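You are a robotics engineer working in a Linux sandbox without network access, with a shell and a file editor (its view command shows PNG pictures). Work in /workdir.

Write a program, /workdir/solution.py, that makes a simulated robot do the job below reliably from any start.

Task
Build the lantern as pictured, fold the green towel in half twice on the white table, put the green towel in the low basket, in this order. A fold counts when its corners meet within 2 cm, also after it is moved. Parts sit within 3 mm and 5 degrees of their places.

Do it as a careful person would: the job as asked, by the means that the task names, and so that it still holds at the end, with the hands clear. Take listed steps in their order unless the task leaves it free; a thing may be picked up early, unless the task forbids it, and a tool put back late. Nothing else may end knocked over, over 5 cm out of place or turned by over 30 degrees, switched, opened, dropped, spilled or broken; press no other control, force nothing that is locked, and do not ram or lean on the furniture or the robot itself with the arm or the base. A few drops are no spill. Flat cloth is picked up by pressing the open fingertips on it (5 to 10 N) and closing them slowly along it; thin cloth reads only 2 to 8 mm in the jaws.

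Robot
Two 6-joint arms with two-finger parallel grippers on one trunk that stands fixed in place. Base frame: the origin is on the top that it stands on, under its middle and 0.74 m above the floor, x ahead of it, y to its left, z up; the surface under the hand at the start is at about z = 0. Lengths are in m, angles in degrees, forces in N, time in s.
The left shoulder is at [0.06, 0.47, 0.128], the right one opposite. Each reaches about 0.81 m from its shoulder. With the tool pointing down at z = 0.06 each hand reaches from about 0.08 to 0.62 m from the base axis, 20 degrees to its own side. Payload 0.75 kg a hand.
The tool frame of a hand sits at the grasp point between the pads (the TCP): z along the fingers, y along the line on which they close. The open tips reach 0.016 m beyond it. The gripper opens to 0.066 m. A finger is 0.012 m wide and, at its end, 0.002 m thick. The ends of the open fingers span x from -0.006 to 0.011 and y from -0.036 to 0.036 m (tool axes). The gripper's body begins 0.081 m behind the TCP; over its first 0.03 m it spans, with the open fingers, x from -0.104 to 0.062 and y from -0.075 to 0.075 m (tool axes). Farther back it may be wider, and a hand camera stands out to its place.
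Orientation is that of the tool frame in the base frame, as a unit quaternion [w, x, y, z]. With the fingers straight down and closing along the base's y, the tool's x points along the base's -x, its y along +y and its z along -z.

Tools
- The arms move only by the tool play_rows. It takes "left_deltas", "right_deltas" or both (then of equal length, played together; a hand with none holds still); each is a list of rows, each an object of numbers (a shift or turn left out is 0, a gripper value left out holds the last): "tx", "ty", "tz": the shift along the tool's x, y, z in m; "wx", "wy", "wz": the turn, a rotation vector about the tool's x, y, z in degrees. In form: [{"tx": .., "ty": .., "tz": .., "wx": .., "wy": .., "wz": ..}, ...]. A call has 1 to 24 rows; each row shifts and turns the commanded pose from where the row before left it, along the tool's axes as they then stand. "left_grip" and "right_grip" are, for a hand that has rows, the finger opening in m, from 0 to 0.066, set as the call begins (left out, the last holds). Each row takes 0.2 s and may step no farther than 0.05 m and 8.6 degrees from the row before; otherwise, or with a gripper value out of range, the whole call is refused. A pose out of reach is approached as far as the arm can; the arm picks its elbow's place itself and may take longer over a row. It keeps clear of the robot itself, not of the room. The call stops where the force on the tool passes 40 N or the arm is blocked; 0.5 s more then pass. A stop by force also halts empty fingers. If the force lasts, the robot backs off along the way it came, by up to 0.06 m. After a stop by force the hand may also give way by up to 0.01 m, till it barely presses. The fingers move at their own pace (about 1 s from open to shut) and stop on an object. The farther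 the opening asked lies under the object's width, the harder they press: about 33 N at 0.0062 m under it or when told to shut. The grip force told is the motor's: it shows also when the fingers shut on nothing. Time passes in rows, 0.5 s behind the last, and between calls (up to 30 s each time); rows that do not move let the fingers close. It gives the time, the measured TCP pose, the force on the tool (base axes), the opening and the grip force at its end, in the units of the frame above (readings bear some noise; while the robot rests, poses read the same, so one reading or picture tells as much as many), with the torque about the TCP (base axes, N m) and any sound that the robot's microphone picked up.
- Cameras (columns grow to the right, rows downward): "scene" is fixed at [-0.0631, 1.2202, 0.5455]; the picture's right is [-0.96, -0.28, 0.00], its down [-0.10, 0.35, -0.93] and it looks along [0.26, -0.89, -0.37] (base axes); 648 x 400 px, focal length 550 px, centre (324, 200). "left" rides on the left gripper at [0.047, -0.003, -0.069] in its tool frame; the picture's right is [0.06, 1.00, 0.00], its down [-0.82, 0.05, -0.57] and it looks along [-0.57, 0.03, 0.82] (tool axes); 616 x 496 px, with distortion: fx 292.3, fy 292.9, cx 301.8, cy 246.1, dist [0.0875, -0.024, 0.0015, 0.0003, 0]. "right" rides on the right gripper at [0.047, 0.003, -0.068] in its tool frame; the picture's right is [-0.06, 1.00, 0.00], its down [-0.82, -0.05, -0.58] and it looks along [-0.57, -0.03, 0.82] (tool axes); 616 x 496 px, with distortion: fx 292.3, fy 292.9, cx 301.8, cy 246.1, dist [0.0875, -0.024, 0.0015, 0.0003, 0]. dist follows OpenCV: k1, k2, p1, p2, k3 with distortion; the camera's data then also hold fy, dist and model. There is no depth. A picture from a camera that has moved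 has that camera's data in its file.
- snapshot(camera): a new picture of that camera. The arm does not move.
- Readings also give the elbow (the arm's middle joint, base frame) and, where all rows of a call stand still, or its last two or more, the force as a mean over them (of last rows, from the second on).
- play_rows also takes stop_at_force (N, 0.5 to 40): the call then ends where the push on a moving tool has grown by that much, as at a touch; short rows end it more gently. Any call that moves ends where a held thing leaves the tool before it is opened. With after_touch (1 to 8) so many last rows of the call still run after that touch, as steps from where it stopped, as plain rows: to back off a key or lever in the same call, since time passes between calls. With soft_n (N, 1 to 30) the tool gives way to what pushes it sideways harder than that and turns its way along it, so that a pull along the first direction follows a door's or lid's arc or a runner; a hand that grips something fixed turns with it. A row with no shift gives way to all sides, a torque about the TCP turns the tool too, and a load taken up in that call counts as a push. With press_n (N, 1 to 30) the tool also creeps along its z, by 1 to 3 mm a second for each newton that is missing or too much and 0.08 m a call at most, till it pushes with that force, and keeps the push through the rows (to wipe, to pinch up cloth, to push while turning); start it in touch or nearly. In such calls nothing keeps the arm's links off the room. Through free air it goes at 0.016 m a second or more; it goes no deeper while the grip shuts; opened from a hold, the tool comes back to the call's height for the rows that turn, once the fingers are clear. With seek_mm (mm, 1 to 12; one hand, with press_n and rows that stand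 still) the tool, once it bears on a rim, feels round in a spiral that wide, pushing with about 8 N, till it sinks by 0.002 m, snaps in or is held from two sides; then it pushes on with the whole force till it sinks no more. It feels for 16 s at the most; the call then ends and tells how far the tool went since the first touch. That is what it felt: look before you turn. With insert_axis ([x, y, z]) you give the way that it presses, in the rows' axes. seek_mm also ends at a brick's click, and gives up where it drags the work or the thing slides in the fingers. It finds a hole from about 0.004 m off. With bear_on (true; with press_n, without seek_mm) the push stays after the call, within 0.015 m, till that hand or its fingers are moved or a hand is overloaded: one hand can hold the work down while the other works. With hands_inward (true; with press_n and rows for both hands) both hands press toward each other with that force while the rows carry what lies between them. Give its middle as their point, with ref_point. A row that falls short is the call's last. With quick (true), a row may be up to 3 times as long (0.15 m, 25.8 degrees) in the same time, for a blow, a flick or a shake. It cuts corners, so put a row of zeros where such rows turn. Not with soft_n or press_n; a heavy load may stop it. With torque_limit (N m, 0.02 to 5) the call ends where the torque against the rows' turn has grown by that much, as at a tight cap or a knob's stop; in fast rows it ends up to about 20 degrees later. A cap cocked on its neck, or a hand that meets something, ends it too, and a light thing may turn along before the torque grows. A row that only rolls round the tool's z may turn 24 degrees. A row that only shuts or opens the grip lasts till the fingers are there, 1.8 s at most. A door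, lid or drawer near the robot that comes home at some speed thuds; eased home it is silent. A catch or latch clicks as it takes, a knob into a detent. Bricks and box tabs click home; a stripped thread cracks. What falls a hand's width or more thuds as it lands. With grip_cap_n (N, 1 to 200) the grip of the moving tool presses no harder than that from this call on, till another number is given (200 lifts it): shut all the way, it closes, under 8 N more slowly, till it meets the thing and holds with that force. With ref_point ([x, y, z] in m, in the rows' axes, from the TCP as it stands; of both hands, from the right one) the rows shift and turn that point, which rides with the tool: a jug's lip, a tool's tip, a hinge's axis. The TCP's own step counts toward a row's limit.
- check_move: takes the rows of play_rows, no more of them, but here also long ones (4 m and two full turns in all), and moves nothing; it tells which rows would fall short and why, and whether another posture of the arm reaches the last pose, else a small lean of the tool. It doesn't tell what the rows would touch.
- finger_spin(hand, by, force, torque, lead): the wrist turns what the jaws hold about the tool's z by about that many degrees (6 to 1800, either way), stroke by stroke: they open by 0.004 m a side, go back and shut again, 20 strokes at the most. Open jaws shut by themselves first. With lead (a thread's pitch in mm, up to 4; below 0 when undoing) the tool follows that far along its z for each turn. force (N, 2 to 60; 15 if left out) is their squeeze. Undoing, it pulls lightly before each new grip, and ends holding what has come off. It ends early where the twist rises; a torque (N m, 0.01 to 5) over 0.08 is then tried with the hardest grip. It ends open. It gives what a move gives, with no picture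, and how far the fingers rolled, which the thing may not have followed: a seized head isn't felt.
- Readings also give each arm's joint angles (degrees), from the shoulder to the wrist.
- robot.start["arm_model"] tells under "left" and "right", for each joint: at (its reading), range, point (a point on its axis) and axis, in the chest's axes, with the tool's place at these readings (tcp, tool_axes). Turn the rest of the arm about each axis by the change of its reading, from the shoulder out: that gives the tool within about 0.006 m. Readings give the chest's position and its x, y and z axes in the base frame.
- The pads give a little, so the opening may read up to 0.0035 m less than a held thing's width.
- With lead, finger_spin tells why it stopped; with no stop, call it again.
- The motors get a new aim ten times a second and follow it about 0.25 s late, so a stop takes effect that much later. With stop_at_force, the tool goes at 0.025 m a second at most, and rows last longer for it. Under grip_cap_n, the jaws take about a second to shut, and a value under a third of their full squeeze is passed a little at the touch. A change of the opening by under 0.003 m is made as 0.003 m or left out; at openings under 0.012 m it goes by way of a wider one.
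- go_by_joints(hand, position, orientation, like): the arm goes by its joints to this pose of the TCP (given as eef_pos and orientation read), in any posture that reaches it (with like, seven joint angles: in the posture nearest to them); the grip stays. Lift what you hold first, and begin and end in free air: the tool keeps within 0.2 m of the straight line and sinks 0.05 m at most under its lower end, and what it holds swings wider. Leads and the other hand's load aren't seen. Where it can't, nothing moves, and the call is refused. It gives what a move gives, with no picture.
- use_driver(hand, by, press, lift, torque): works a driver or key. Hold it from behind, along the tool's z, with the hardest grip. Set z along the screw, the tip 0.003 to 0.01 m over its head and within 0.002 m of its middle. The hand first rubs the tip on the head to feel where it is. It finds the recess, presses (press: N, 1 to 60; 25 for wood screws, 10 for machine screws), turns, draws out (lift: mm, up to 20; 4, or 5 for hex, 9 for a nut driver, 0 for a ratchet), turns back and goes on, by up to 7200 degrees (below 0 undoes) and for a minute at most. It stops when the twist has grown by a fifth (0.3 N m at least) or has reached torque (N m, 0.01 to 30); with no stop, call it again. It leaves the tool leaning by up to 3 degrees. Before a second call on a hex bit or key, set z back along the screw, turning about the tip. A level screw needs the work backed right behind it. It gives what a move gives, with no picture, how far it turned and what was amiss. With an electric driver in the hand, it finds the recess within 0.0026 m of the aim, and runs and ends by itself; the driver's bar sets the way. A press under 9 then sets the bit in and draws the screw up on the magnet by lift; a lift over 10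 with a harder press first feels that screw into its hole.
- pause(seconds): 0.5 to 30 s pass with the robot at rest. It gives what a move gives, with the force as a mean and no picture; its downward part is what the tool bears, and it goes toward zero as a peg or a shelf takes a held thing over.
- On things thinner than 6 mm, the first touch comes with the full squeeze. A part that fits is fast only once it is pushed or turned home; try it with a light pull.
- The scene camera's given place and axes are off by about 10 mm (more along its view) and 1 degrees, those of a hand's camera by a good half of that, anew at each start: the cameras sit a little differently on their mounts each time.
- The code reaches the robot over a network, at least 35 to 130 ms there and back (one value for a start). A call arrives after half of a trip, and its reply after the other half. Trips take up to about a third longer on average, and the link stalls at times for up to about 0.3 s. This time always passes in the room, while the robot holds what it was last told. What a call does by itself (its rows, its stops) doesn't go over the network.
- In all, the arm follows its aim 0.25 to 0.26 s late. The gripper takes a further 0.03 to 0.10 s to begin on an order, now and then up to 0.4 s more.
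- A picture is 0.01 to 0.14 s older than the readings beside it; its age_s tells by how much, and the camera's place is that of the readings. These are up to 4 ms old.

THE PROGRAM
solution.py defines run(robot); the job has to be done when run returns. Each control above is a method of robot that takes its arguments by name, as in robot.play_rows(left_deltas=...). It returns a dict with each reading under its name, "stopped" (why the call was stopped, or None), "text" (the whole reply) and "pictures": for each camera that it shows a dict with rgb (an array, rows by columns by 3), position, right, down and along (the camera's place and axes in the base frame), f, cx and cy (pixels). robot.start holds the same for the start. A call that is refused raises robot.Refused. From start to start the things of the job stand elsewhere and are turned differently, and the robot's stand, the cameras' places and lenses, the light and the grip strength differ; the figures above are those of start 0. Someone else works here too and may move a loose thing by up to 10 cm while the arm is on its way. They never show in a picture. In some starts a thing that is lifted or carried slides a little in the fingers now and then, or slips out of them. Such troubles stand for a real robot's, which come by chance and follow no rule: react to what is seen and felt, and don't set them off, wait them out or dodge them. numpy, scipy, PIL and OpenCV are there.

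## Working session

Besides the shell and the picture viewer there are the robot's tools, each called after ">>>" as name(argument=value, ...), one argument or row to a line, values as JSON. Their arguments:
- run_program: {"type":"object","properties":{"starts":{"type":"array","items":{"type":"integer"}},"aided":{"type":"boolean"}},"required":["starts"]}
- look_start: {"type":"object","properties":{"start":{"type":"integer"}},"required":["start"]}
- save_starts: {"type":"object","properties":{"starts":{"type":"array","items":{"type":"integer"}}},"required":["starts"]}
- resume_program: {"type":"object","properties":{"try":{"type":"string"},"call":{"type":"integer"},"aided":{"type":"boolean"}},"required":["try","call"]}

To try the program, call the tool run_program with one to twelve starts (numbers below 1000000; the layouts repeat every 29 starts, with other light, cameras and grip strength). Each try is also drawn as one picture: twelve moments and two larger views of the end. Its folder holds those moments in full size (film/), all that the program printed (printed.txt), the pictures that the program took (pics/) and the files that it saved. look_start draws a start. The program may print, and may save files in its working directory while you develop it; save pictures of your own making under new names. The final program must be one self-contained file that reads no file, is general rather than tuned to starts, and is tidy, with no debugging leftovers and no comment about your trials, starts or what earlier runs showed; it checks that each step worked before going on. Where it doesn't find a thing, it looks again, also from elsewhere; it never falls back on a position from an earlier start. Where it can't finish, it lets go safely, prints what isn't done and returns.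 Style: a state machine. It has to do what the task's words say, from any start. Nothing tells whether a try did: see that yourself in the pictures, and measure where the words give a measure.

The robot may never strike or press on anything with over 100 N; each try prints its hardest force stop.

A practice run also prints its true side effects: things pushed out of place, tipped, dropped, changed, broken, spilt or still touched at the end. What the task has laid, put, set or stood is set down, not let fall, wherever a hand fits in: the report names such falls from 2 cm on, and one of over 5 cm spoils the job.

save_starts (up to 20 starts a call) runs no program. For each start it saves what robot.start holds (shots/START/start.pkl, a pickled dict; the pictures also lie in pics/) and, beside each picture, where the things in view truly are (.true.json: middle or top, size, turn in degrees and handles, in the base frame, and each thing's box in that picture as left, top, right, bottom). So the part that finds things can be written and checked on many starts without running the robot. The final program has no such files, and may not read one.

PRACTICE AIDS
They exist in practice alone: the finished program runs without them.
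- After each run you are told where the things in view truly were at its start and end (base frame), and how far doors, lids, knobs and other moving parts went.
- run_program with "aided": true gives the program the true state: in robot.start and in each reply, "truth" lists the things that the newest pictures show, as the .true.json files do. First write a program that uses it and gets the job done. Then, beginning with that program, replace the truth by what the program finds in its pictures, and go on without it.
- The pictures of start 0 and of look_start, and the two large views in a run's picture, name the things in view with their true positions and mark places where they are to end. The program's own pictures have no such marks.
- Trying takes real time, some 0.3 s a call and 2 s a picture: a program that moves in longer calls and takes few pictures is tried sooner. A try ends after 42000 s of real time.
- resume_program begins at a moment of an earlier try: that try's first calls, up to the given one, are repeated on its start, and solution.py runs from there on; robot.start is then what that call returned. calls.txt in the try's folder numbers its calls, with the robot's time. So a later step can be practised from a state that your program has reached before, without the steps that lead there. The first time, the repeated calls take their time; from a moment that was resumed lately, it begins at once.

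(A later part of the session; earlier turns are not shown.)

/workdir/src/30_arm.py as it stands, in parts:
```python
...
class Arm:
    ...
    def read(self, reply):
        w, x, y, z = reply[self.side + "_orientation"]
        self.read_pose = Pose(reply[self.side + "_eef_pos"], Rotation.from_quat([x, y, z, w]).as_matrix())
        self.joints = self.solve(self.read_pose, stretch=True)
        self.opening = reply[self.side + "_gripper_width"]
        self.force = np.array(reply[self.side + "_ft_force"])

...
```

>>> run_program(
  starts=[240,241,243,244,245,246,247,248,249,250,252,258],
  aided=true,
)

```text
start 240: the program ran to its end; ended at 694 s after 412 calls; force stops 0; side effects: none; picture: runs/120_start240/film.png
truly, at the start (base frame, m): lantern foot middle [0.117, 0.14, 0.015], turned 4.0 degrees; lantern cup middle [0.349, 0.216, 0.007], turned -60.0 degrees; lantern tealight middle [0.499, 0.31, 0.009], turned -14.0 degrees; lantern glass middle [0.501, 0.219, 0.035], turned 113.0 degrees; lantern band middle [0.291, 0.386, 0.008], turned 102.0 degrees; lantern crown middle [0.021, 0.237, 0.013], turned -83.0 degrees; green towel middle [0.343, -0.126, 0.004], its own corners [[0.21, -0.36, 0.003], [0.351, -0.235, 0.008], [0.461, 0.116, 0.003], [0.374, -0.067, 0.008]], 81% lying open; white table top [0.35, -0.1, 0.0], turned -90.0 degrees; leaflet middle [0.638, -0.085, 0.133], turned -92.0 degrees; laundry powder box middle [0.7, 0.25, 0.118], turned -90.0 degrees; parts bin middle [0.65, 0.46, 0.063], turned -90.0 degrees; low basket middle [0.459, -0.453, 0.034], turned -87.0 degrees
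truly, at the end (base frame, m): lantern foot middle [0.405, 0.434, 0.015], turned 78.0 degrees; lantern glass middle [0.405, 0.435, 0.059], turned 137.0 degrees; lantern band middle [0.405, 0.434, 0.032], turned 156.0 degrees; lantern crown middle [0.405, 0.435, 0.1], turned 12.0 degrees; green towel middle [0.445, -0.442, 0.016], its own corners [[0.333, -0.384, 0.007], [0.326, -0.387, 0.011], [0.318, -0.398, 0.019], [0.337, -0.385, 0.024]], 27% lying open; white table top [0.35, -0.1, 0.0], turned -90.0 degrees; low basket top [0.459, -0.453, 0.004], turned -87.0 degrees; low basket middle [0.459, -0.453, 0.034], turned -87.0 degrees; parts bin middle [0.395, -0.66, 0.063], turned -90.0 degrees; parts bin middle [0.65, 0.46, 0.063], turned -90.0 degrees; washing machine start button middle [0.214, 0.745, 0.021], slid to -0.0 (shut 0.0, open 0.002); fabric softener middle [0.7, -0.45, 0.132], turned -90.0 degrees
truly, parts that move: washing machine start button slides from 0 (shut) to 2 (open) mm: -0 at the start, -0 to -0 on the way, -0 at the end; washing machine power button slides from 0 (shut) to 2 (open) mm: -0 at the start, -0 to -0 on the way, -0 at the end
pick_part: the band has been moved
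Done.

start 241: the program ran to its end; ended at 495 s after 308 calls; force stops 0; side effects: none; picture: runs/120_start241/film.png
truly, at the start (base frame, m): lantern foot middle [0.141, 0.184, 0.015], turned -78.0 degrees; lantern cup middle [0.386, 0.445, 0.007], turned -2.0 degrees; lantern tealight middle [0.081, 0.289, 0.009], turned 32.0 degrees; lantern glass middle [0.552, 0.216, 0.035], turned -13.0 degrees; lantern band middle [0.272, 0.33, 0.008], turned -168.0 degrees; lantern crown middle [0.343, 0.22, 0.013], turned 152.0 degrees; green towel middle [0.371, -0.112, 0.004], its own corners [[0.237, -0.346, 0.003], [0.378, -0.221, 0.008], [0.489, 0.13, 0.003], [0.402, -0.053, 0.008]], 81% lying open; white table top [0.35, -0.1, 0.0], turned -90.0 degrees; low basket top [0.389, -0.456, 0.004], turned -91.0 degrees; leaflet middle [0.656, -0.125, 0.133], turned -90.0 degrees; low basket middle [0.389, -0.456, 0.034], turned -91.0 degrees; laundry powder box middle [0.7, 0.25, 0.118], turned -90.0 degrees
truly, at the end (base frame, m): lantern foot middle [0.276, 0.454, 0.015], turned 0.0 degrees; lantern cup middle [0.276, 0.454, 0.031], turned -2.0 degrees; lantern tealight middle [0.022, 0.305, 0.009], turned 29.0 degrees; lantern glass middle [0.552, 0.216, 0.035], turned -13.0 degrees; lantern band middle [0.272, 0.33, 0.008], turned -168.0 degrees; lantern crown middle [0.343, 0.22, 0.013], turned 152.0 degrees; green towel middle [0.371, -0.112, 0.004], its own corners [[0.237, -0.346, 0.003], [0.378, -0.221, 0.008], [0.489, 0.13, 0.003], [0.402, -0.053, 0.008]], 81% lying open; white table top [0.35, -0.1, 0.0], turned -90.0 degrees; low basket top [0.389, -0.456, 0.004], turned -91.0 degrees; parts bin middle [0.65, 0.46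, 0.063], turned -90.0 degrees; low basket middle [0.389, -0.456, 0.034], turned -91.0 degrees; laundry powder box middle [0.7, 0.25, 0.118], turned -90.0 degrees; parts bin middle [0.395, -0.66, 0.063], turned -90.0 degrees
truly, parts that move: washing machine start button slides from 0 (shut) to 2 (open) mm: -0 at the start, -0 to -0 on the way, -0 at the end
place_foot: stopped in row 1 (left hand): the held thing left the tool
place_foot: the foot has been moved
pick_part: the tealight is not in sight
check_part: the tealight does not sit in its place
pick_part: the tealight is not in sight
check_part: the tealight does not sit in its place
pick_part: the tealight is not in sight
check_part: the tealight does not sit in its place
pick_part: the tealight is not in sight

start 243: the program ran to its end; ended at 809 s after 495 calls; force stops 2, the hardest at 45 N; side effects: none; picture: runs/120_start243/film.png
truly, at the start (base frame, m): lantern foot middle [0.187, 0.151, 0.015], turned 120.0 degrees; lantern cup middle [0.524, 0.125, 0.007], turned -84.0 degrees; lantern tealight middle [0.304, 0.174, 0.009], turned 174.0 degrees; lantern glass middle [0.411, 0.269, 0.035], turned -107.0 degrees; lantern band middle [0.347, 0.455, 0.008], turned 5.0 degrees; lantern crown middle [0.53, 0.238, 0.013], turned -146.0 degrees; green towel middle [0.371, -0.112, 0.004], its own corners [[0.237, -0.346, 0.003], [0.378, -0.221, 0.008], [0.489, 0.13, 0.003], [0.402, -0.053, 0.008]], 81% lying open; white table top [0.35, -0.1, 0.0], turned -90.0 degrees; leaflet middle [0.661, -0.132, 0.133], turned -91.0 degrees; low basket middle [0.377, -0.463, 0.034], turned -90.0 degrees; laundry powder box middle [0.7, 0.25, 0.118], turned -90.0 degrees
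truly, at the end (base frame, m): lantern foot middle [0.243, 0.387, 0.015], turned 166.0 degrees; lantern glass middle [0.243, 0.386, 0.059], turned -102.0 degrees; lantern band middle [0.243, 0.387, 0.032], turned -16.0 degrees; lantern crown middle [0.243, 0.386, 0.1], turned -145.0 degrees; green towel middle [0.354, -0.452, 0.016], its own corners [[0.24, -0.387, 0.007], [0.234, -0.388, 0.012], [0.244, -0.388, 0.022], [0.257, -0.382, 0.025]], 27% lying open; white table top [0.35, -0.1, 0.0], turned -90.0 degrees; low basket top [0.377, -0.463, 0.004], turned -90.0 degrees; low basket middle [0.377, -0.463, 0.034], turned -90.0 degrees; parts bin middle [0.395, -0.66, 0.063], turned -90.0 degrees; lid middle [0.7, -0.45, 0.249], turned -90.0 degrees; parts bin middle [0.65, 0.46, 0.063], turned -90.0 degrees; fabric softener middle [0.7, -0.45, 0.132], turned -90.0 degrees
truly, parts that move: washing machine start button slides from 0 (shut) to 2 (open) mm: -0 at the start, -0 to -0 on the way, -0 at the end
fit_part: stopped in row 3 (left hand): the force on the tool passed its limit at 43 N (the readings are from after the stop)
put_back: stopped in row 16 (left hand): the held thing left the tool
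check_part: the tealight does not sit in its place
pick_part: the tealight has been moved
pick_part: the fingers have missed the band
open_flap: the fingers have missed the towel
fold_twice: stopped in row 4 (left hand): the force on the tool passed its limit at 45 N (the readings are from after the stop)
Done.

start 244: the program ran to its end; ended at 845 s after 505 calls; force stops 0; side effects: none; picture: runs/120_start244/film.png
truly, at the start (base frame, m): lantern foot middle [0.16, 0.131, 0.015], turned -118.0 degrees; lantern cup middle [0.277, 0.189, 0.007], turned 27.0 degrees; lantern tealight middle [0.507, 0.17, 0.009], turned -15.0 degrees; lantern glass middle [0.342, 0.339, 0.035], turned 134.0 degrees; lantern band middle [0.543, 0.304, 0.008], turned -126.0 degrees; lantern crown middle [0.166, 0.352, 0.013], turned 25.0 degrees; green towel middle [0.328, -0.108, 0.004], its own corners [[0.206, -0.348, 0.003], [0.341, -0.217, 0.008], [0.435, 0.139, 0.003], [0.357, -0.047, 0.008]], 81% lying open; white table top [0.35, -0.1, 0.0], turned -90.0 degrees; low basket top [0.364, -0.455, 0.004], turned -88.0 degrees; laundry powder box middle [0.7, 0.25, 0.118], turned -90.0 degrees; leaflet middle [0.644, -0.091, 0.133], turned -88.0 degrees; low basket middle [0.364, -0.455, 0.034], turned -88.0 degrees; parts bin middle [0.65, 0.46, 0.063], turned -90.0 degrees
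truly, at the end (base frame, m): lantern foot middle [0.419, 0.434, 0.015], turned -50.0 degrees; lantern glass middle [0.419, 0.435, 0.059], turned 151.0 degrees; lantern band middle [0.419, 0.435, 0.032], turned -74.0 degrees; lantern crown middle [0.419, 0.436, 0.1], turned 66.0 degrees; green towel middle [0.344, -0.447, 0.016], its own corners [[0.23, -0.385, 0.007], [0.224, -0.386, 0.013], [0.231, -0.386, 0.019], [0.241, -0.383, 0.024]], 27% lying open; white table top [0.35, -0.1, 0.0], turned -90.0 degrees; low basket top [0.364, -0.455, 0.004], turned -88.0 degrees; low basket middle [0.364, -0.455, 0.034], turned -88.0 degrees; parts bin middle [0.395, -0.66, 0.063], turned -90.0 degrees; lid middle [0.7, -0.45, 0.249], turned -90.0 degrees; parts bin middle [0.65, 0.46, 0.063], turned -90.0 degrees; fabric softener middle [0.7, -0.45, 0.132], turned -90.0 degrees
truly, parts that move: washing machine start button slides from 0 (shut) to 2 (open) mm: -0 at the start, -0 to -0 on the way, -0 at the end
pick_part: the glass has been moved
pick_part: the fingers have missed the band
pick_part: the fingers have missed the band
pick_part: the fingers have missed the band
pick_part: the fingers have missed the band
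pick_part: the fingers have missed the band
open_flap: the fingers have missed the towel
Done.

start 245: the program ran to its end; ended at 646 s after 392 calls; force stops 0; side effects: none; picture: runs/120_start245/film.png
truly, at the start (base frame, m): lantern foot middle [0.314, 0.181, 0.015], turned -98.0 degrees; lantern cup middle [0.3, 0.396, 0.007], turned 127.0 degrees; lantern tealight middle [0.38, 0.299, 0.009], turned 3.0 degrees; lantern glass middle [0.47, 0.228, 0.035], turned -88.0 degrees; lantern band middle [0.474, 0.323, 0.008], turned -30.0 degrees; lantern crown middle [0.202, 0.253, 0.013], turned -41.0 degrees; green towel middle [0.387, -0.113, 0.004], its own corners [[0.254, -0.347, 0.003], [0.395, -0.222, 0.008], [0.505, 0.129, 0.003], [0.418, -0.054, 0.008]], 81% lying open; white table top [0.35, -0.1, 0.0], turned -90.0 degrees; low basket top [0.399, -0.453, 0.004], turned -90.0 degrees; leaflet middle [0.648, -0.105, 0.133], turned -93.0 degrees; low basket middle [0.399, -0.453, 0.034], turned -90.0 degrees; laundry powder box middle [0.7, 0.25, 0.118], turned -90.0 degrees
truly, at the end (base frame, m): lantern foot middle [0.406, 0.429, 0.015], turned -57.0 degrees; lantern glass middle [0.407, 0.429, 0.059], turned -63.0 degrees; lantern band middle [0.408, 0.43, 0.032], turned -16.0 degrees; lantern crown middle [0.408, 0.43, 0.1], turned 8.0 degrees; green towel middle [0.373, -0.449, 0.018], its own corners [[0.264, -0.39, 0.007], [0.255, -0.39, 0.012], [0.257, -0.389, 0.018], [0.267, -0.384, 0.024]], 26% lying open; white table top [0.35, -0.1, 0.0], turned -90.0 degrees; low basket top [0.399, -0.453, 0.004], turned -90.0 degrees; low basket middle [0.399, -0.453, 0.034], turned -90.0 degrees; parts bin middle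 [0.395, -0.66, 0.063], turned -90.0 degrees; parts bin middle [0.65, 0.46, 0.063], turned -90.0 degrees; fabric softener middle [0.7, -0.45, 0.132], turned -90.0 degrees
truly, parts that move: washing machine start button slides from 0 (shut) to 2 (open) mm: -0 at the start, -0 to -0 on the way, -0 at the end
pick_part: the fingers have missed the band
put_back: stopped in row 2 (left hand): the held thing left the tool
pick_part: the fingers have missed the band
Done.

start 246: the program ran to its end; ended at 745 s after 454 calls; force stops 1, the hardest at 40 N; side effects: none; picture: runs/120_start246/film.png
truly, at the start (base frame, m): lantern foot middle [0.416, 0.208, 0.015], turned -89.0 degrees; lantern cup middle [0.208, 0.188, 0.007], turned -88.0 degrees; lantern tealight middle [0.214, 0.04, 0.009], turned 145.0 degrees; lantern glass middle [0.154, 0.304, 0.035], turned 5.0 degrees; lantern band middle [0.316, 0.342, 0.008], turned 150.0 degrees; lantern crown middle [0.524, 0.315, 0.013], turned 101.0 degrees; green towel middle [0.388, -0.112, 0.004], its own corners [[0.251, -0.344, 0.003], [0.394, -0.221, 0.008], [0.51, 0.128, 0.003], [0.42, -0.054, 0.008]], 81% lying open; white table top [0.35, -0.1, 0.0], turned -90.0 degrees; low basket top [0.405, -0.469, 0.004], turned -91.0 degrees; leaflet middle [0.654, -0.117, 0.133], turned -86.0 degrees; low basket middle [0.405, -0.469, 0.034], turned -91.0 degrees; laundry powder box middle [0.7, 0.25, 0.118], turned -90.0 degrees
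truly, at the end (base frame, m): lantern foot middle [0.401, 0.436, 0.015], turned -58.0 degrees; lantern glass middle [0.401, 0.437, 0.059], turned 60.0 degrees; lantern band middle [0.402, 0.438, 0.032], turned 171.0 degrees; lantern crown middle [0.402, 0.437, 0.1], turned -156.0 degrees; green towel middle [0.384, -0.469, 0.016], its own corners [[0.273, -0.408, 0.007], [0.265, -0.412, 0.011], [0.264, -0.406, 0.018], [0.285, -0.398, 0.024]], 28% lying open; white table top [0.35, -0.1, 0.0], turned -90.0 degrees; low basket top [0.405, -0.469, 0.004], turned -91.0 degrees; low basket middle [0.405, -0.469, 0.034], turned -91.0 degrees; parts bin middle [0.395, -0.66, 0.063], turned -90.0 degrees; parts bin middle [0.65, 0.46, 0.063], turned -90.0 degrees; fabric softener middle [0.7, -0.45, 0.132], turned -90.0 degrees; laundry powder box middle [0.7, 0.25, 0.118], turned -90.0 degrees
truly, parts that move: washing machine start button slides from 0 (shut) to 2 (open) mm: -0 at the start, -0 to -0 on the way, -0 at the end
pick_part: the cup has been moved
pick_part: the fingers have missed the band
fold_twice: stopped in row 4 (left hand): the force on the tool passed its limit at 40 N (the readings are from after the stop)
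Done.

start 247: the program ran to its end; ended at 765 s after 458 calls; force stops 0; side effects: none; picture: runs/120_start247/film.png
truly, at the start (base frame, m): lantern foot middle [0.107, 0.121, 0.015], turned 91.0 degrees; lantern cup middle [0.212, 0.229, 0.007], turned 178.0 degrees; lantern tealight middle [0.297, 0.203, 0.009], turned 147.0 degrees; lantern glass middle [0.401, 0.209, 0.035], turned 47.0 degrees; lantern band middle [0.45, 0.375, 0.008], turned 133.0 degrees; lantern crown middle [0.33, 0.401, 0.013], turned 67.0 degrees; green towel middle [0.371, -0.112, 0.004], its own corners [[0.238, -0.346, 0.003], [0.378, -0.221, 0.008], [0.489, 0.13, 0.003], [0.402, -0.053, 0.008]], 81% lying open; white table top [0.35, -0.1, 0.0], turned -90.0 degrees; low basket top [0.41, -0.461, 0.004], turned -89.0 degrees; leaflet middle [0.629, -0.094, 0.133], turned -90.0 degrees; low basket middle [0.41, -0.461, 0.034], turned -89.0 degrees; laundry powder box middle [0.7, 0.25, 0.118], turned -90.0 degrees
truly, at the end (base frame, m): lantern foot middle [0.409, 0.481, 0.015], turned 85.0 degrees; lantern glass middle [0.41, 0.482, 0.059], turned -5.0 degrees; lantern band middle [0.41, 0.482, 0.032], turned 65.0 degrees; lantern crown middle [0.41, 0.481, 0.1], turned -13.0 degrees; green towel middle [0.391, -0.446, 0.017], its own corners [[0.276, -0.39, 0.007], [0.268, -0.392, 0.012], [0.278, -0.385, 0.019], [0.283, -0.389, 0.025]], 27% lying open; white table top [0.35, -0.1, 0.0], turned -90.0 degrees; low basket top [0.41, -0.461, 0.004], turned -89.0 degrees; low basket middle [0.41, -0.461, 0.034], turned -89.0 degrees; parts bin middle [0.395, -0.66, 0.063], turned -90.0 degrees; lid middle [0.7, -0.45, 0.249], turned -90.0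 degrees; washing machine start button middle [0.213, 0.745, 0.021], slid to -0.0 (shut 0.0, open 0.002); parts bin middle [0.65, 0.46, 0.063], turned -90.0 degrees; fabric softener middle [0.7, -0.45, 0.132], turned -90.0 degrees
truly, parts that move: washing machine start button slides from 0 (shut) to 2 (open) mm: -0 at the start, -0 to -0 on the way, -0 at the end; washing machine power button slides from 0 (shut) to 2 (open) mm: -0 at the start, -0 to -0 on the way, -0 at the end
place_foot: stopped in row 1 (left hand): the held thing left the tool
place_foot: the foot has been moved
pick_part: the fingers have missed the band
fit_part: stopped in row 4 (left hand): the held thing left the tool
check_part: the crown does not sit in its place
pick_part: the crown has been moved
Done.

start 248: the program ran to its end; ended at 424 s after 257 calls; force stops 0; side effects: none; picture: runs/120_start248/film.png
truly, at the start (base frame, m): lantern foot middle [0.123, 0.089, 0.015], turned 93.0 degrees; lantern cup middle [0.277, 0.417, 0.007], turned -162.0 degrees; lantern tealight middle [0.242, 0.202, 0.009], turned -162.0 degrees; lantern glass middle [0.5, 0.201, 0.035], turned -82.0 degrees; lantern band middle [0.317, 0.298, 0.008], turned 112.0 degrees; lantern crown middle [0.159, 0.291, 0.013], turned -77.0 degrees; green towel middle [0.371, -0.112, 0.004], its own corners [[0.237, -0.346, 0.003], [0.378, -0.221, 0.008], [0.489, 0.13, 0.003], [0.402, -0.053, 0.008]], 81% lying open; white table top [0.35, -0.1, 0.0], turned -90.0 degrees; low basket top [0.363, -0.461, 0.004], turned -87.0 degrees; leaflet middle [0.627, -0.117, 0.133], turned -91.0 degrees; low basket middle [0.363, -0.461, 0.034], turned -87.0 degrees; laundry powder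 box middle [0.7, 0.25, 0.118], turned -90.0 degrees
truly, at the end (base frame, m): lantern foot middle [0.389, 0.417, 0.015], turned 164.0 degrees; lantern glass middle [0.39, 0.418, 0.059], turned -60.0 degrees; lantern band middle [0.39, 0.417, 0.032], turned 135.0 degrees; lantern crown middle [0.389, 0.417, 0.1], turned -28.0 degrees; green towel middle [0.304, -0.019, 0.01], its own corners [[0.293, -0.27, 0.003], [0.33, -0.083, 0.008], [0.433, 0.062, 0.004], [0.211, 0.034, 0.008]], 57% lying open; white table top [0.35, -0.1, 0.0], turned -90.0 degrees; low basket top [0.363, -0.461, 0.004], turned -87.0 degrees; low basket middle [0.363, -0.461, 0.034], turned -87.0 degrees; leaflet middle [0.627, -0.117, 0.133], turned -91.0 degrees; parts bin middle [0.395, -0.66, 0.063], turned -90.0 degrees
truly, parts that move: washing machine start button slides from 0 (shut) to 2 (open) mm: -0 at the start, -0 to -0 on the way, -0 at the end
pick_part: stopped in row 4 (left hand): the held thing left the tool
check_fold: a corner of the fold is not to be seen
check_fold: a corner of the fold is not to be seen
check_fold: a corner of the fold is not to be seen
check_fold: a corner of the fold is not to be seen

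start 249: the program ran to its end; ended at 659 s after 393 calls; force stops 0; side effects: none; picture: runs/120_start249/film.png
truly, at the start (base frame, m): lantern foot middle [0.127, 0.131, 0.015], turned -65.0 degrees; lantern cup middle [0.387, 0.302, 0.007], turned -59.0 degrees; lantern tealight middle [0.173, 0.39, 0.009], turned 112.0 degrees; lantern glass middle [0.5, 0.312, 0.035], turned -112.0 degrees; lantern band middle [0.266, 0.301, 0.008], turned 157.0 degrees; lantern crown middle [0.335, 0.166, 0.013], turned 155.0 degrees; green towel middle [0.381, -0.114, 0.004], its own corners [[0.229, -0.336, 0.003], [0.38, -0.224, 0.008], [0.519, 0.117, 0.003], [0.418, -0.058, 0.008]], 81% lying open; white table top [0.35, -0.1, 0.0], turned -90.0 degrees; low basket top [0.369, -0.461, 0.004], turned -90.0 degrees; leaflet middle [0.643, -0.122, 0.133], turned -83.0 degrees; low basket middle [0.369, -0.461, 0.034], turned -90.0 degrees; laundry powder box middle [0.7, 0.25, 0.118], turned -90.0 degrees
truly, at the end (base frame, m): lantern foot middle [0.326, 0.413, 0.015], turned 2.0 degrees; lantern glass middle [0.326, 0.414, 0.059], turned -94.0 degrees; lantern band middle [0.326, 0.414, 0.032], turned -173.0 degrees; lantern crown middle [0.326, 0.414, 0.1], turned -175.0 degrees; green towel middle [0.346, -0.459, 0.016], its own corners [[0.237, -0.399, 0.007], [0.225, -0.402, 0.012], [0.227, -0.402, 0.018], [0.237, -0.398, 0.024]], 27% lying open; white table top [0.35, -0.1, 0.0], turned -90.0 degrees; low basket top [0.369, -0.461, 0.004], turned -90.0 degrees; low basket middle [0.369, -0.461, 0.034], turned -90.0 degrees; parts bin middle [0.395, -0.66, 0.063], turned -90.0 degrees; lid middle [0.7, -0.45, 0.249], turned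 -90.0 degrees; parts bin middle [0.65, 0.46, 0.063], turned -90.0 degrees; fabric softener middle [0.7, -0.45, 0.132], turned -90.0 degrees
truly, parts that move: washing machine start button slides from 0 (shut) to 2 (open) mm: -0 at the start, -0 to -0 on the way, -0 at the end
Done.

start 250: the program ran to its end; ended at 641 s after 385 calls; force stops 0; side effects: none; picture: runs/120_start250/film.png
truly, at the start (base frame, m): lantern foot middle [0.22, 0.243, 0.015], turned 10.0 degrees; lantern cup middle [0.56, 0.276, 0.007], turned 143.0 degrees; lantern tealight middle [0.473, 0.512, 0.009], turned -40.0 degrees; lantern glass middle [0.501, 0.367, 0.035], turned 1.0 degrees; lantern band middle [0.318, 0.545, 0.008], turned 138.0 degrees; lantern crown middle [0.392, 0.353, 0.013], turned -160.0 degrees; green towel middle [0.371, -0.012, 0.004], its own corners [[0.237, -0.246, 0.003], [0.378, -0.121, 0.008], [0.489, 0.23, 0.003], [0.402, 0.047, 0.008]], 81% lying open; white table top [0.35, 0.0, 0.0], turned -90.0 degrees; low basket top [0.39, -0.364, 0.004], turned -91.0 degrees; parts bin middle [0.395, -0.56, 0.063], turned -90.0 degrees; low basket middle [0.39, -0.364, 0.034], turned -91.0 degrees; parts bin middle [0.65, -0.56, 0.063], turned -90.0 degrees; lid middle [0.7, -0.35, 0.249], turned -90.0 degrees; fabric softener middle [0.7, -0.35, 0.132], turned -90.0 degrees
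truly, at the end (base frame, m): lantern foot middle [0.396, 0.48, 0.015], turned 67.0 degrees; lantern glass middle [0.395, 0.48, 0.059], turned 17.0 degrees; lantern band middle [0.396, 0.48, 0.032], turned 133.0 degrees; lantern crown middle [0.394, 0.48, 0.1], turned -137.0 degrees; green towel middle [0.366, -0.357, 0.016], its own corners [[0.254, -0.294, 0.007], [0.248, -0.295, 0.012], [0.252, -0.293, 0.021], [0.266, -0.286, 0.024]], 27% lying open; white table top [0.35, 0.0, 0.0], turned -90.0 degrees; low basket top [0.39, -0.364, 0.004], turned -91.0 degrees; low basket middle [0.39, -0.364, 0.034], turned -91.0 degrees; parts bin middle [0.395, -0.56, 0.063], turned -90.0 degrees; lid middle [0.7, -0.35, 0.249], turned -90.0 degrees; fabric softener middle [0.7, -0.35, 0.132], turned -90.0 degrees; laundry powder box middle [0.7, 0.35, 0.118], turned -90.0 degrees; parts bin middle [0.65, -0.56, 0.063], turned -90.0 degrees
Done.

start 252: the program ran to its end; ended at 676 s after 420 calls; force stops 0; side effects: none; picture: runs/120_start252/film.png
truly, at the start (base frame, m): lantern foot middle [0.299, 0.406, 0.015], turned 133.0 degrees; lantern cup middle [0.338, 0.16, 0.007], turned 165.0 degrees; lantern tealight middle [0.367, 0.3, 0.009], turned 78.0 degrees; lantern glass middle [0.567, 0.192, 0.035], turned 173.0 degrees; lantern band middle [0.455, 0.354, 0.008], turned 94.0 degrees; lantern crown middle [0.441, 0.171, 0.013], turned -93.0 degrees; green towel middle [0.384, -0.1, 0.004], its own corners [[0.233, -0.323, 0.003], [0.384, -0.21, 0.008], [0.521, 0.132, 0.003], [0.42, -0.044, 0.008]], 82% lying open; white table top [0.35, -0.1, 0.0], turned -90.0 degrees; low basket top [0.397, -0.458, 0.004], turned -91.0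 degrees; leaflet middle [0.645, -0.099, 0.133], turned -88.0 degrees; laundry powder box middle [0.7, 0.25, 0.118], turned -90.0 degrees
truly, at the end (base frame, m): lantern foot middle [0.3, 0.406, 0.015], turned 133.0 degrees; lantern glass middle [0.3, 0.406, 0.059], turned -152.0 degrees; lantern band middle [0.299, 0.406, 0.032], turned 96.0 degrees; lantern crown middle [0.3, 0.406, 0.1], turned -71.0 degrees; green towel middle [0.361, -0.454, 0.017], its own corners [[0.287, -0.365, 0.027], [0.262, -0.373, 0.01], [0.253, -0.375, 0.019], [0.27, -0.371, 0.026]], 28% lying open; white table top [0.35, -0.1, 0.0], turned -90.0 degrees; low basket top [0.397, -0.458, 0.004], turned -91.0 degrees; low basket middle [0.397, -0.458, 0.034], turned -91.0 degrees; parts bin middle [0.395, -0.66, 0.063], turned -90.0 degrees; lid middle [0.7, -0.45, 0.249], turned -90.0 degrees; parts bin middle [0.65, 0.46, 0.063], turned -90.0 degrees; fabric softener middle [0.7, -0.45, 0.132], turned -90.0 degrees
truly, parts that move: washing machine start button slides from 0 (shut) to 2 (open) mm: -0 at the start, -0 to -0 on the way, -0 at the end
pick_part: a finger has come down on the glass
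pick_up_towel: the lowest layer has stayed on the table
Done.

start 258: the program ran to its end; ended at 724 s after 418 calls; force stops 0; side effects: none; picture: runs/120_start258/film.png
truly, at the start (base frame, m): lantern foot middle [0.25, 0.51, 0.015], turned 92.0 degrees; lantern cup middle [0.288, 0.637, 0.007], turned 18.0 degrees; lantern tealight middle [0.455, 0.516, 0.009], turned 28.0 degrees; lantern glass middle [0.413, 0.386, 0.035], turned -54.0 degrees; lantern band middle [0.353, 0.486, 0.008], turned -2.0 degrees; lantern crown middle [0.24, 0.386, 0.013], turned 20.0 degrees; green towel middle [0.371, 0.088, 0.004], its own corners [[0.238, -0.146, 0.003], [0.378, -0.021, 0.008], [0.489, 0.33, 0.003], [0.402, 0.147, 0.008]], 81% lying open; white table top [0.35, 0.1, 0.0], turned -90.0 degrees; low basket top [0.35, -0.254, 0.004], turned -90.0 degrees; low basket middle [0.35, -0.254, 0.034], turned -90.0 degrees; leaflet middle [0.662, 0.057, 0.133], turned -89.0 degrees; laundry powder box middle [0.7, 0.45, 0.118], turned -90.0 degrees; parts bin middle [0.65, 0.66, 0.063], turned -90.0 degrees
truly, at the end (base frame, m): lantern foot middle [0.4, 0.617, 0.015], turned 104.0 degrees; lantern glass middle [0.4, 0.617, 0.059], turned -18.0 degrees; lantern band middle [0.4, 0.618, 0.032], turned 20.0 degrees; lantern crown middle [0.401, 0.617, 0.1], turned 68.0 degrees; green towel middle [0.327, -0.236, 0.016], its own corners [[0.21, -0.177, 0.007], [0.213, -0.167, 0.009], [0.215, -0.173, 0.021], [0.228, -0.167, 0.025]], 26% lying open; white table top [0.35, 0.1, 0.0], turned -90.0 degrees; low basket top [0.35, -0.254, 0.004], turned -90.0 degrees; parts bin middle [0.395, -0.46, 0.063], turned -90.0 degrees;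 low basket middle [0.35, -0.254, 0.034], turned -90.0 degrees; parts bin middle [0.65, -0.46, 0.063], turned -90.0 degrees; lid middle [0.7, -0.25, 0.249], turned -90.0 degrees; laundry powder box middle [0.7, 0.45, 0.118], turned -90.0 degrees
Done.
```

```bash
cd /workdir; python3 dev/st.py 120; grep -h "left behind" runs/120*/notes.txt | tr '\n' ';'
```

```text
start240 ! open(l4.2 18) open(r4.7 11) slid(11)
   fold_once@276 F7 F12 w6.8/4.2 g-19,4 g1,1 | 1-0 1,-8 2-3 1,-9 top 18  seen 3,2 4,-7  seen 3,-7 6,-8
   fold_twice@323 F-1 w9.1 g1,-5 | 2,-8 7,-20 4,-1 MAX 21 top 42  seen -5,27 1,10 slid(41)
   pick_up_towel@375 F2 w9.1 | 1,0 2,7 -4,19 MAX 19 top 376
   lay_in_basket@394  | -7,-3 -15,-14 4,-1 MAX 23 top 47 END end
start241 !!!!!!!!! END end
start243 !!!!! open(l0.0 l0.0 l0.0 !the fingers have missed the towe! 23) let_(25) open(l5.1 18) open(r4.7 11) slid(11)
   fold_once@334 F4 F14 w8.6/3.9 g-13,-1 g-0,1 | 1-0 0,-8 2-3 -1,-10 top 20  seen 1,0 0,-8  seen -2,-10 0,-12
   fold_twice@380 F0 !stopped in row 4 (left hand): th! | 1,-8 -1,442 11,449 MAX 457 top 28 let_(18)
   fold_twice@407 F1 w10.1 g-0,3 | 1,-8 3,-8 -2,0 MAX 9 top 40  seen -5,16 -5,7 slid(39)
   pick_up_towel@459 F0 w10.5 | -4,2 -6,16 -8,25 MAX 26 top 372
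   lay_in_basket@479  | -6,-1 4,-1 17,5 MAX 23 top 45 END end
start244 !!!!!! open(l0.0 l0.0 l0.0 !the fingers have missed the towe! 18) let_(18) open(l4.0 18) open(r4.8 11) slid(11)
   fold_once@369 F9 F11 w2.8/4.0 g-6,2 g-2,-9 | 1-0 0,-9 2-3 -4,-9 top 23  seen 1,2 -1,-10  seen -4,-8 2,-10 slid(23)
   fold_twice@438 F11 w6.0 g3,2 | 0,-9 -2,-9 -2,2 MAX 11 top 36  seen -1,18 -2,8
   pick_up_towel@469 F3 w10.0 | 1,0 -4,8 -3,21 MAX 21 top 369
   lay_in_basket@489  | -6,-1 1,-1 11,2 MAX 17 top 44 END end
start245 !!! open(l0.0 l4.7 18) open(r4.5 13) slid(10)
   fold_once@274 F10 F11 w8.3/7.3 g-7,0 g-1,-5 | 1-0 1,-10 2-3 -4,-12 top 23  seen 1,0 -1,-7  seen -3,-10 0,-11
   fold_twice@323 F0 w11.0 g-3,-2 | 1,-10 -1,-11 -1,-3 MAX 11 top 37  seen 1,16 -1,10
   pick_up_towel@354 F2 w11.0 | 2,-2 0,6 1,17 MAX 19 top 371
   lay_in_basket@374  | -9,0 -7,1 3,6 MAX 13 top 41 END end
start246 !! open(l0.0 l2.7 18) open(r5.5 9) slid(9)
   fold_once@306 F9 F9 w7.0/4.3 g-13,3 g2,0 | 1-0 2,-10 2-3 -2,-7 top 20  seen 2,0 2,-9  seen -2,-6 2,-8
   fold_twice@353 F6 !stopped in row 4 (left hand): th! | 1,-10 30,439 40,443 MAX 454 top 27 let_(17)
   fold_twice@381 F2 w9.4 g-2,-1 | 2,-11 -4,-20 -7,0 MAX 20 top 44  seen -4,30 -7,11
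   pick_up_towel@414 F1 w9.4 | 0,-2 -4,8 -10,19 MAX 23 top 381
   lay_in_basket@436  | -8,-4 -9,2 12,10 MAX 24 top 44 END end
start247 !!!!!! open(l0.0 l0.0 l2.4 18) open(r3.6 18) slid(11)
   fold_once@326 F10 F10 w8.2/6.5 g-14,-0 g-5,-4 | 1-0 3,-12 2-3 -6,-11 top 24  seen 1,2 1,-11  seen -4,-11 -3,-11
   fold_twice@373 F2 w6.0 g-0,2 | 3,-12 -3,-7 0,-4 MAX 12 top 39  seen 2,11 -2,11 slid(40)
   pick_up_towel@422 F2 w10.3 | 2,-1 -6,8 -3,22 MAX 23 top 369
   lay_in_basket@442  | -8,-2 2,5 7,1 MAX 15 top 46 END end
start248 ! open(l3.9 46) let_(!a corner of the fold is not to b! 46) let_(!a corner of the fold is not to b! 46) let_(!a corner of the fold is not to b! 46) END end
start249  open(l0.0 l3.0 18) open(r3.9 11) slid(11)
   fold_once@280 F11 F11 w8.5/8.0 g-15,-1 g0,-1 | 1-0 0,-11 2-3 -4,-12 top 22  seen 0,0 1,-10  seen -4,-11 -4,-13
   fold_twice@323 F11 w6.4 g1,-1 | 0,-10 -2,-14 0,-7 MAX 14 top 37  seen 0,15 0,6
   pick_up_towel@355 F2 w12.0 | 1,-2 -3,5 -1,18 MAX 20 top 371
   lay_in_basket@375  | -12,-3 -10,-3 0,1 MAX 12 top 42 END end
start250  open(l4.6 18) open(r4.0 10) slid(10)
   fold_once@272 F9 F13 w8.7/4.2 g-14,3 g-2,-2 | 1-0 1,-8 2-3 1,-10 top 17  seen 2,0 3,-10  seen 2,-7 5,-9
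   fold_twice@313 F-0 w10.6 g1,-1 | 1,-9 0,-15 -4,-4 MAX 15 top 38  seen -9,15 -7,11
   pick_up_towel@345 F3 w11.5 | 1,-3 -2,3 -7,20 MAX 24 top 367
   lay_in_basket@366  | -6,-1 -2,1 12,8 MAX 20 top 44 END end
start252 ! open(l3.6 18) open(r3.0 9) slid(9)
   fold_once@256 F5 F10 w4.0/4.0 g-12,2 g-2,-1 | 1-0 2,-14 2-3 -7,-12 top 22  seen 2,-1 1,-13  seen -6,-10 -1,-15
   fold_twice@302 F3 w8.0 g-5,8 | 0,-14 0,-32 4,-13 MAX 32 top 33  seen 6,24 8,10 slid(32)
   pick_up_towel@352 F1 w10.4 !the lowest layer has stayed on t! | 47,-8 46,-16 44,0 MAX 48 top 48 let_(33)
   pick_up_towel@384 F2 w10.8 | 19,28 19,20 35,63 MAX 72 top 377
   lay_in_basket@404  | -25,-8 -34,-10 -17,-6 MAX 35 top 37 END end
start258  open(l5.0 18) open(r0.0 r4.7 11) slid(7)
   fold_once@281 F8 F8 w6.5/5.2 g-17,3 g3,-3 | 1-0 -2,-8 2-3 1,-7 top 19  seen 2,-3 1,-5  seen 2,-7 5,-9 slid(19)
   fold_twice@350 F-1 w11.5 g-1,-2 | -3,-9 0,-10 0,1 MAX 11 top 36  seen -4,12 -5,19
   pick_up_towel@381 F5 w9.7 | -12,1 -12,9 -13,23 MAX 26 top 356
   lay_in_basket@399  | 3,10 5,4 18,10 MAX 20 top 39 END end
left behind 0.0 100.0;left behind 0.0 100.0;left behind 0.0 100.0;left behind 0.0 91.53846;left behind 0.0 100.0;left behind 0.0 100.0;left behind 0.47271374 100.0;left behind 0.0 100.0;left behind 100.0 100.0;left behind 0.0 100.0;left behind 0.0 100.0;
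```

```bash
cd /workdir && ls -lt dev | head -40 | awk '{print $9}' | tr '\n' ' '; cat dev/cyc6.py dev/cy.py; grep -h "^lean" runs/120*/notes.txt; python3 dev/st.py 115 | grep -A5 -E "start238"
```

```text
 left_behind.py p_s3.py p_s2.py cyc6.py p_ly.py t_ly.py hooks.py cyc5.py t_lay.py bs.py cy.py cyc4.py cyc.py vz.py cyc3.py cyc2.py f2.py moved.py st.py f1.py pp.sh lt.py hs.py x.py gm.py r068.py t.sh 90_orderA.py 70_orderA.py xb.py m.sh x1.py from031.py t_basket.py old_70.py old_60.py e10.py carry.py e9.py 
# repeated carries on the table with the slicing entry; the last one goes into the basket
CL={'A':CLOSING,'B':[(0.035,42,0),(0.024,32,0.004),(0.024,20,0.012),(0,20,0.012)],'C':[(0.035,40,0),(0.02,30,0.0),(0,25,0.003)],'D':[(0.035,42,0),(0.022,42,0),(0.022,15,0.02),(0,15,0.02)]}
def cyc(job,s='A',basket=0):
    global CLOSING
    T=job.towel; H=T.hands; arm=T.right; CLOSING=CL[s]
    T.look_over(); S=T.spread; job.y0=getattr(job,'y0',S.corners[0].tip[1]+0.125)
    try: T.pick_up()
    except Trouble as t:
        note('TROUBLE',t)
        if 'layers' not in str(t): tr(job,'')
        tr(job,''); H.let_go(); tr(job,''); return False
    if basket: T.lay_in()
    else:
        F=Pose(np.array([0.272,job.y0,-0.004]),about_z(90)); q=Pinch(arm,90,-90,0,0); c=S.depth/2+T.pinch.aside
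        H.carry({arm:[(F.outward(np.array([x-0.01,c*sh,z])),q.axes(le),rows) for x,sh,z,le,rows in LAY]},0); tr(job,'')
        H.release(arm,away=-arm.target.R[:,2]*0.07)
    tr(job,''); return True
def cycles(job):
    tr(job,'')
    for v in VARIANTS:
        for k in range(2):
            note('== cyc',str(v).replace(' ',''),'call',job.rig.robot.n,'real 0')
            try:
                if cyc(job,**v): break
            except Trouble as t: note('TROUBLE',t); return
        if np.ptp(LAST[0][:,:2],axis=0).max()>0.06: break
def _pick(job): cycles(job); job.in_basket=True; return 'finish'
Job.pick_up_towel=_pick
VARIANTS=[dict(s=c) for c in {209:'BCDA',210:'CDBA',211:'DBAC',214:'BADC',217:'CADB',221:'DACB'}[START]]; VARIANTS[-1].update(basket=1)
BAIL=4; MEND=True
resume_from({209:('106_start209',421),210:('106_start210',346),211:('106_start211',378),214:('106_start214',409),217:('106_start217',448),221:('106_start221',366)})
import sys,glob,numpy as np
# per carry: offsets of the layers against the lowest at pick-up (toward the crease, longer), their change, the grip and the corners' heights in it
def rel(t,order,basket=False):
    c,m=t; c=c[order]; d=(c[1:]-c[0])[:,:2]; s=np.sign(m-c[:,:2].mean(0))
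    return np.c_[d[:,1]*s[1],-d[:,0]] if basket else d*[s[0],-1]
def load(runs):
    for d in sorted(sum([glob.glob('/workdir/runs/%s*'%a) for a in runs],[])):
        T=[]; on=False; v=None; order=[0,1,2,3]
        for l in open(d+'/notes.txt'):
            w=l.split()
            if l.startswith('== pick_up_towel'): on=True
            if not on: continue
            if l.startswith('== cyc'): v=eval(w[2])
            if l.startswith('shut'): sh=float(w[1])
            if l.startswith('TROUBLE'): print('  ',d[-3:],l.strip()[:80])
            if l.startswith('== finish'): break
            if l.startswith('TRUTH'):
                P=lambda w:np.array([list(map(int,p.split(','))) for p in w]); k=w.index('out')
                T.append((P(w[1:5]),P(w[k+1:w.index('top')])[:,:2].mean(0)))
                if len(T)%3==1 and len(T)>1:
                    yield dict(run=d[-3:],n=len(T)//3,v=v,before=rel(T[-4],order),after=rel(T[-1],order,v.get('basket')),w=sh,z=T[-3][0][order,2],z1=T[-1][0][order,2],mid=rel(T[-3],order))
                    if v.get('flip',0) and not v.get('push'): order=order[::-1]
if __name__=='__main__':
    f=lambda c:' '.join('%d,%d'%tuple(x) for x in c)
    for r in load(sys.argv[1:]): print(r['run'],f(r['before']),'D',f(r['after']-r['before']),'w%.0f z'%r['w'],*r['z'],'|',*r['z1'],'|',*[k[0]+str(x).replace(' ','') for k,x in r['v'].items() if k not in ('path','eye')],'mid '+f(r['mid']) if r['v'].get('push') else '')
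lean 12.0 12.0 12.0 12.0 30.0 30.0
lean 12.0 12.0 12.0 12.0 30.0 30.0
lean 12.0 12.0 12.0 12.0 30.0 30.0
lean 12.0 12.0 12.0 12.0 30.0 30.0
lean 12.0 12.0 12.0 12.0 30.0 30.0
lean 12.0 12.0 12.0 12.0 30.0 30.0
lean 12.0 12.0 12.0 12.0 30.0 30.0
lean 12.0 12.0 12.0 12.0 30.0 27.0
lean 12.0 12.0 12.0 12.0 30.0 30.0
lean 12.0 12.0 12.0 12.0 24.0 18.0
start238 !!! open(l0.0 l0.0 l3.5 18) open(r4.9 13) slid(10)
   fold_once@295 F11 F7 w7.7/3.8 g-11,1 g1,0 | 1-0 3,-11 2-3 -2,-11 top 21  seen 1,2 2,-11  seen -2,-10 1,-11
   fold_twice@346 F1 w4.6 g-2,-3 | 3,-12 1,-20 -1,-12 MAX 20 top 33  seen -5,15 -5,-2 slid(34)
   pick_up_towel@401 F2 w8.8 | 0,-3 3,1 -2,8 MAX 11 top 379
   lay_in_basket@419  | -11,-6 -17,-6 -8,3 MAX 18 top 41 END end
start239 !!!!! open(l5.4 18) open(r3.4 9) slid(9)
```

```bash
cd /workdir && cat > dev/f2stat.py <<'E'
import sys,glob,re,numpy as np
# per second fold: grip width, excess of the inner layers, shift of the upper half; and the effect of slides and carries
def tru(l): return np.array([list(map(int,p.split(','))) for p in l.split()[1:5]])
def ms(c,basket=False):
    d=(c-c[0])[:,:2]; d=np.c_[d[:,0],-d[:,1]] if basket else d[:,::-1]
    L=d[:,0]; return 'e01 %d e32 %d s %.1f lat %d %d %d'%(-L[1],L[3]-L[2],(L[2]+L[3]-L[1])/2,*d[1:,1])
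for d in sorted(sum([glob.glob('/workdir/runs/%s*'%a) for a in sys.argv[1:]],[])):
    st=''; last=None; info=''; two=False; o=[]
    L=open(d+'/notes.txt').read().split('\n')
    for i,l in enumerate(L):
        l=re.sub(' +',' ',l).replace('[ ','[').replace(' ]',']')
        if l.startswith('=='):
            if last is not None:
                if st=='fold_twice' and np.ptp(last[:,1])<80: two=True; o.append('F2 %s %s'%(info,ms(last)))
                elif st=='slide_towel' and two: o.append('   slide %s %s'%(info,ms(last)))
                elif st=='lay_in_basket': o.append('   basket %s'%ms(last,True))
            st=l.split()[1]; last=None; info=''
        elif l.startswith('TRUTH'): last=tru(l)
        elif l.startswith('shut'): info+=' w'+l.split()[1]
        elif l.startswith('slid'): info+=str(re.findall(r'\[.*?\]',l)[1])
    if o: print(d.split('/')[-1][:3],d[-3:],' |'.join(o))
E
python3 dev/f2stat.py 106 107 108 109 11 120 | cut -c1-220
```

```text
106 209 F2  w9.2 e01 6 e32 19 s -10.5 lat 0 2 0 |   slide [6.4 24.1 0.] e01 7 e32 19 s -10.0 lat 0 3 0 |   basket e01 3 e32 20 s -4.5 lat 1 6 -3
106 210 F2  w11.4 e01 7 e32 10 s -4.5 lat 7 1 -1 |   basket e01 6 e32 10 s 3.0 lat 9 2 -5
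106 211 F2  w10.8 e01 5 e32 17 s -10.0 lat -1 6 1 |   slide [8.5 25.2 0.] e01 4 e32 17 s -9.5 lat -1 5 1 |   basket e01 2 e32 17 s -6.5 lat 0 11 -1
106 214 F2  w11.5 e01 6 e32 12 s -2.0 lat -5 -8 -9 |   slide [13.9 42.2 0.] e01 6 e32 13 s -1.5 lat -4 -6 -9 |   basket e01 4 e32 11 s 3.5 lat -2 -5 -10
106 215 F2  w9.0 e01 7 e32 17 s -3.0 lat -6 -8 -7 |   basket e01 6 e32 18 s 11.0 lat -4 -5 -9
106 216 F2  w9.1 e01 6 e32 18 s -12.0 lat 0 2 -1 |   basket e01 2 e32 18 s -8.0 lat 1 4 -4
106 217 F2  w8.6 e01 4 e32 21 s -7.5 lat -4 -6 -1 |   slide [15.5 22.1 0.] e01 4 e32 21 s -7.5 lat -4 -5 -2 |   basket e01 5 e32 21 s 0.0 lat -7 -4 -5
106 221 F2  w8.9 e01 4 e32 19 s -8.5 lat -1 4 1 |   basket e01 9 e32 19 s 2.0 lat 1 7 -1
106 222 F2  w9.8 e01 2 e32 12 s -1.0 lat -1 9 -1 |   basket e01 11 e32 16 s 13.5 lat 2 7 -1
107 209 F2  w4.5 e01 6 e32 17 s -12.5 lat 0 3 -1 |   slide [7.4 32.1 0.] e01 6 e32 17 s -12.5 lat 0 3 -1 |   basket e01 1 e32 19 s -5.0 lat -2 2 -8
108 216 F2  w4.6 e01 6 e32 19 s -16.5 lat 0 -1 -10 |   slide [17. 31.1 0.] e01 6 e32 19 s -16.5 lat 0 -1 -10 |   basket e01 204 e32 23 s -105.5 lat 34 27 16
114 213 F2  w4.5 e01 10 e32 16 s 4.0 lat 8 6 -5 |   basket e01 9 e32 16 s 12.5 lat 9 7 -6
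115 230 F2  w4.5 e01 14 e32 6 s -1.0 lat 9 6 5 |   basket e01 12 e32 4 s 3.0 lat 15 11 7
115 232 F2  w4.6 e01 10 e32 16 s -14.0 lat 3 12 6 |   slide [11. 28.3 0.] e01 10 e32 17 s -13.5 lat 3 11 5 |   basket e01 6 e32 15 s -6.5 lat -2 3 -7
115 234 F2  w4.5 e01 6 e32 19 s -10.5 lat 1 0 -4 |   slide [1.9 25.1 0.] e01 7 e32 19 s -10.0 lat 1 0 -4 |   basket e01 109 e32 15 s -74.0 lat 19 27 17
115 235 F2  w4.7 e01 11 e32 15 s -5.0 lat 5 9 5 |   slide [15.4 30.2 0.] e01 11 e32 16 s -4.5 lat 4 9 5 |   basket e01 8 e32 18 s -3.0 lat 9 13 4
115 236 F2  w4.6 e01 12 e32 17 s -11.5 lat -3 3 0 |   slide [12.5 31.1 0.] e01 13 e32 17 s -12.0 lat -2 4 0 |   basket e01 4 e32 17 s -8.5 lat -10 -8 -17
115 238 F2  w4.6 e01 12 e32 8 s -10.0 lat 3 1 -1 |   slide [14.5 34.1 0.] e01 12 e32 9 s -9.5 lat 4 2 0 |   basket e01 11 e32 9 s -7.0 lat 6 6 -3
115 239 F2  w4.3 e01 10 e32 18 s -18.0 lat 3 21 10 |   slide [1.5 29.8 0.] e01 10 e32 19 s -19.5 lat 2 18 8 |   basket e01 114 e32 10 s -96.0 lat 0 0 1
115 242 F2  w4.5 e01 12 e32 18 s -2.0 lat -1 2 -2 |   slide [13.5 28.9 0.] e01 12 e32 18 s -2.0 lat -1 3 -2 |   basket e01 6 e32 17 s 12.5 lat 0 -2 -6
115 251 F2  w4.3 e01 11 e32 19 s -13.0 lat 1 5 -4 |   basket e01 13 e32 18 s -1.5 lat 4 8 -2
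120 240 F2  w9.1 e01 8 e32 19 s -6.5 lat 2 7 4 |   slide [4.9 32.1 0.] e01 8 e32 19 s -6.5 lat 1 6 4 |   basket e01 7 e32 19 s -2.0 lat 3 14 1
120 243 F2  w10.1 e01 8 e32 8 s 0.0 lat 1 3 -2 |   slide [7.9 43.1 0.] e01 8 e32 9 s 0.5 lat 1 3 -2 |   basket e01 6 e32 13 s 13.5 lat 1 1 -5
120 244 F2  w6.0 e01 9 e32 11 s 1.0 lat 0 -2 -2 |   basket e01 6 e32 10 s 9.0 lat 1 1 -2
120 245 F2  w11.0 e01 10 e32 8 s -2.0 lat 1 -1 -1 |   basket e01 9 e32 10 s 2.5 lat 0 -1 -6
120 246 F2  w9.4 e01 11 e32 20 s -4.5 lat 2 -4 -7 |   basket e01 8 e32 21 s 5.5 lat 4 -2 -10
120 247 F2  w6.0 e01 12 e32 3 s 0.5 lat 3 -3 0 |   slide [16. 21.1 0.] e01 12 e32 3 s 0.5 lat 4 -3 0 |   basket e01 8 e32 5 s 8.5 lat 2 -5 -1
120 249 F2  w6.4 e01 10 e32 7 s -5.5 lat 0 -2 0 |   basket e01 12 e32 10 s 1.0 lat 3 3 -1
120 250 F2  w10.6 e01 9 e32 11 s -5.0 lat 1 0 -4 |   basket e01 6 e32 14 s 8.0 lat 1 -1 -8
120 252 F2  w8.0 e01 14 e32 19 s -15.5 lat 0 0 4 |   slide [17.5 41.2 0.] e01 15 e32 19 s -15.0 lat 1 2 5 |   basket e01 25 e32 17 s -13.0 lat 8 10 6
120 258 F2  w11.5 e01 9 e32 11 s 0.0 lat -3 0 0 |   basket e01 -3 e32 13 s 10.0 lat -10 -4 -10
```

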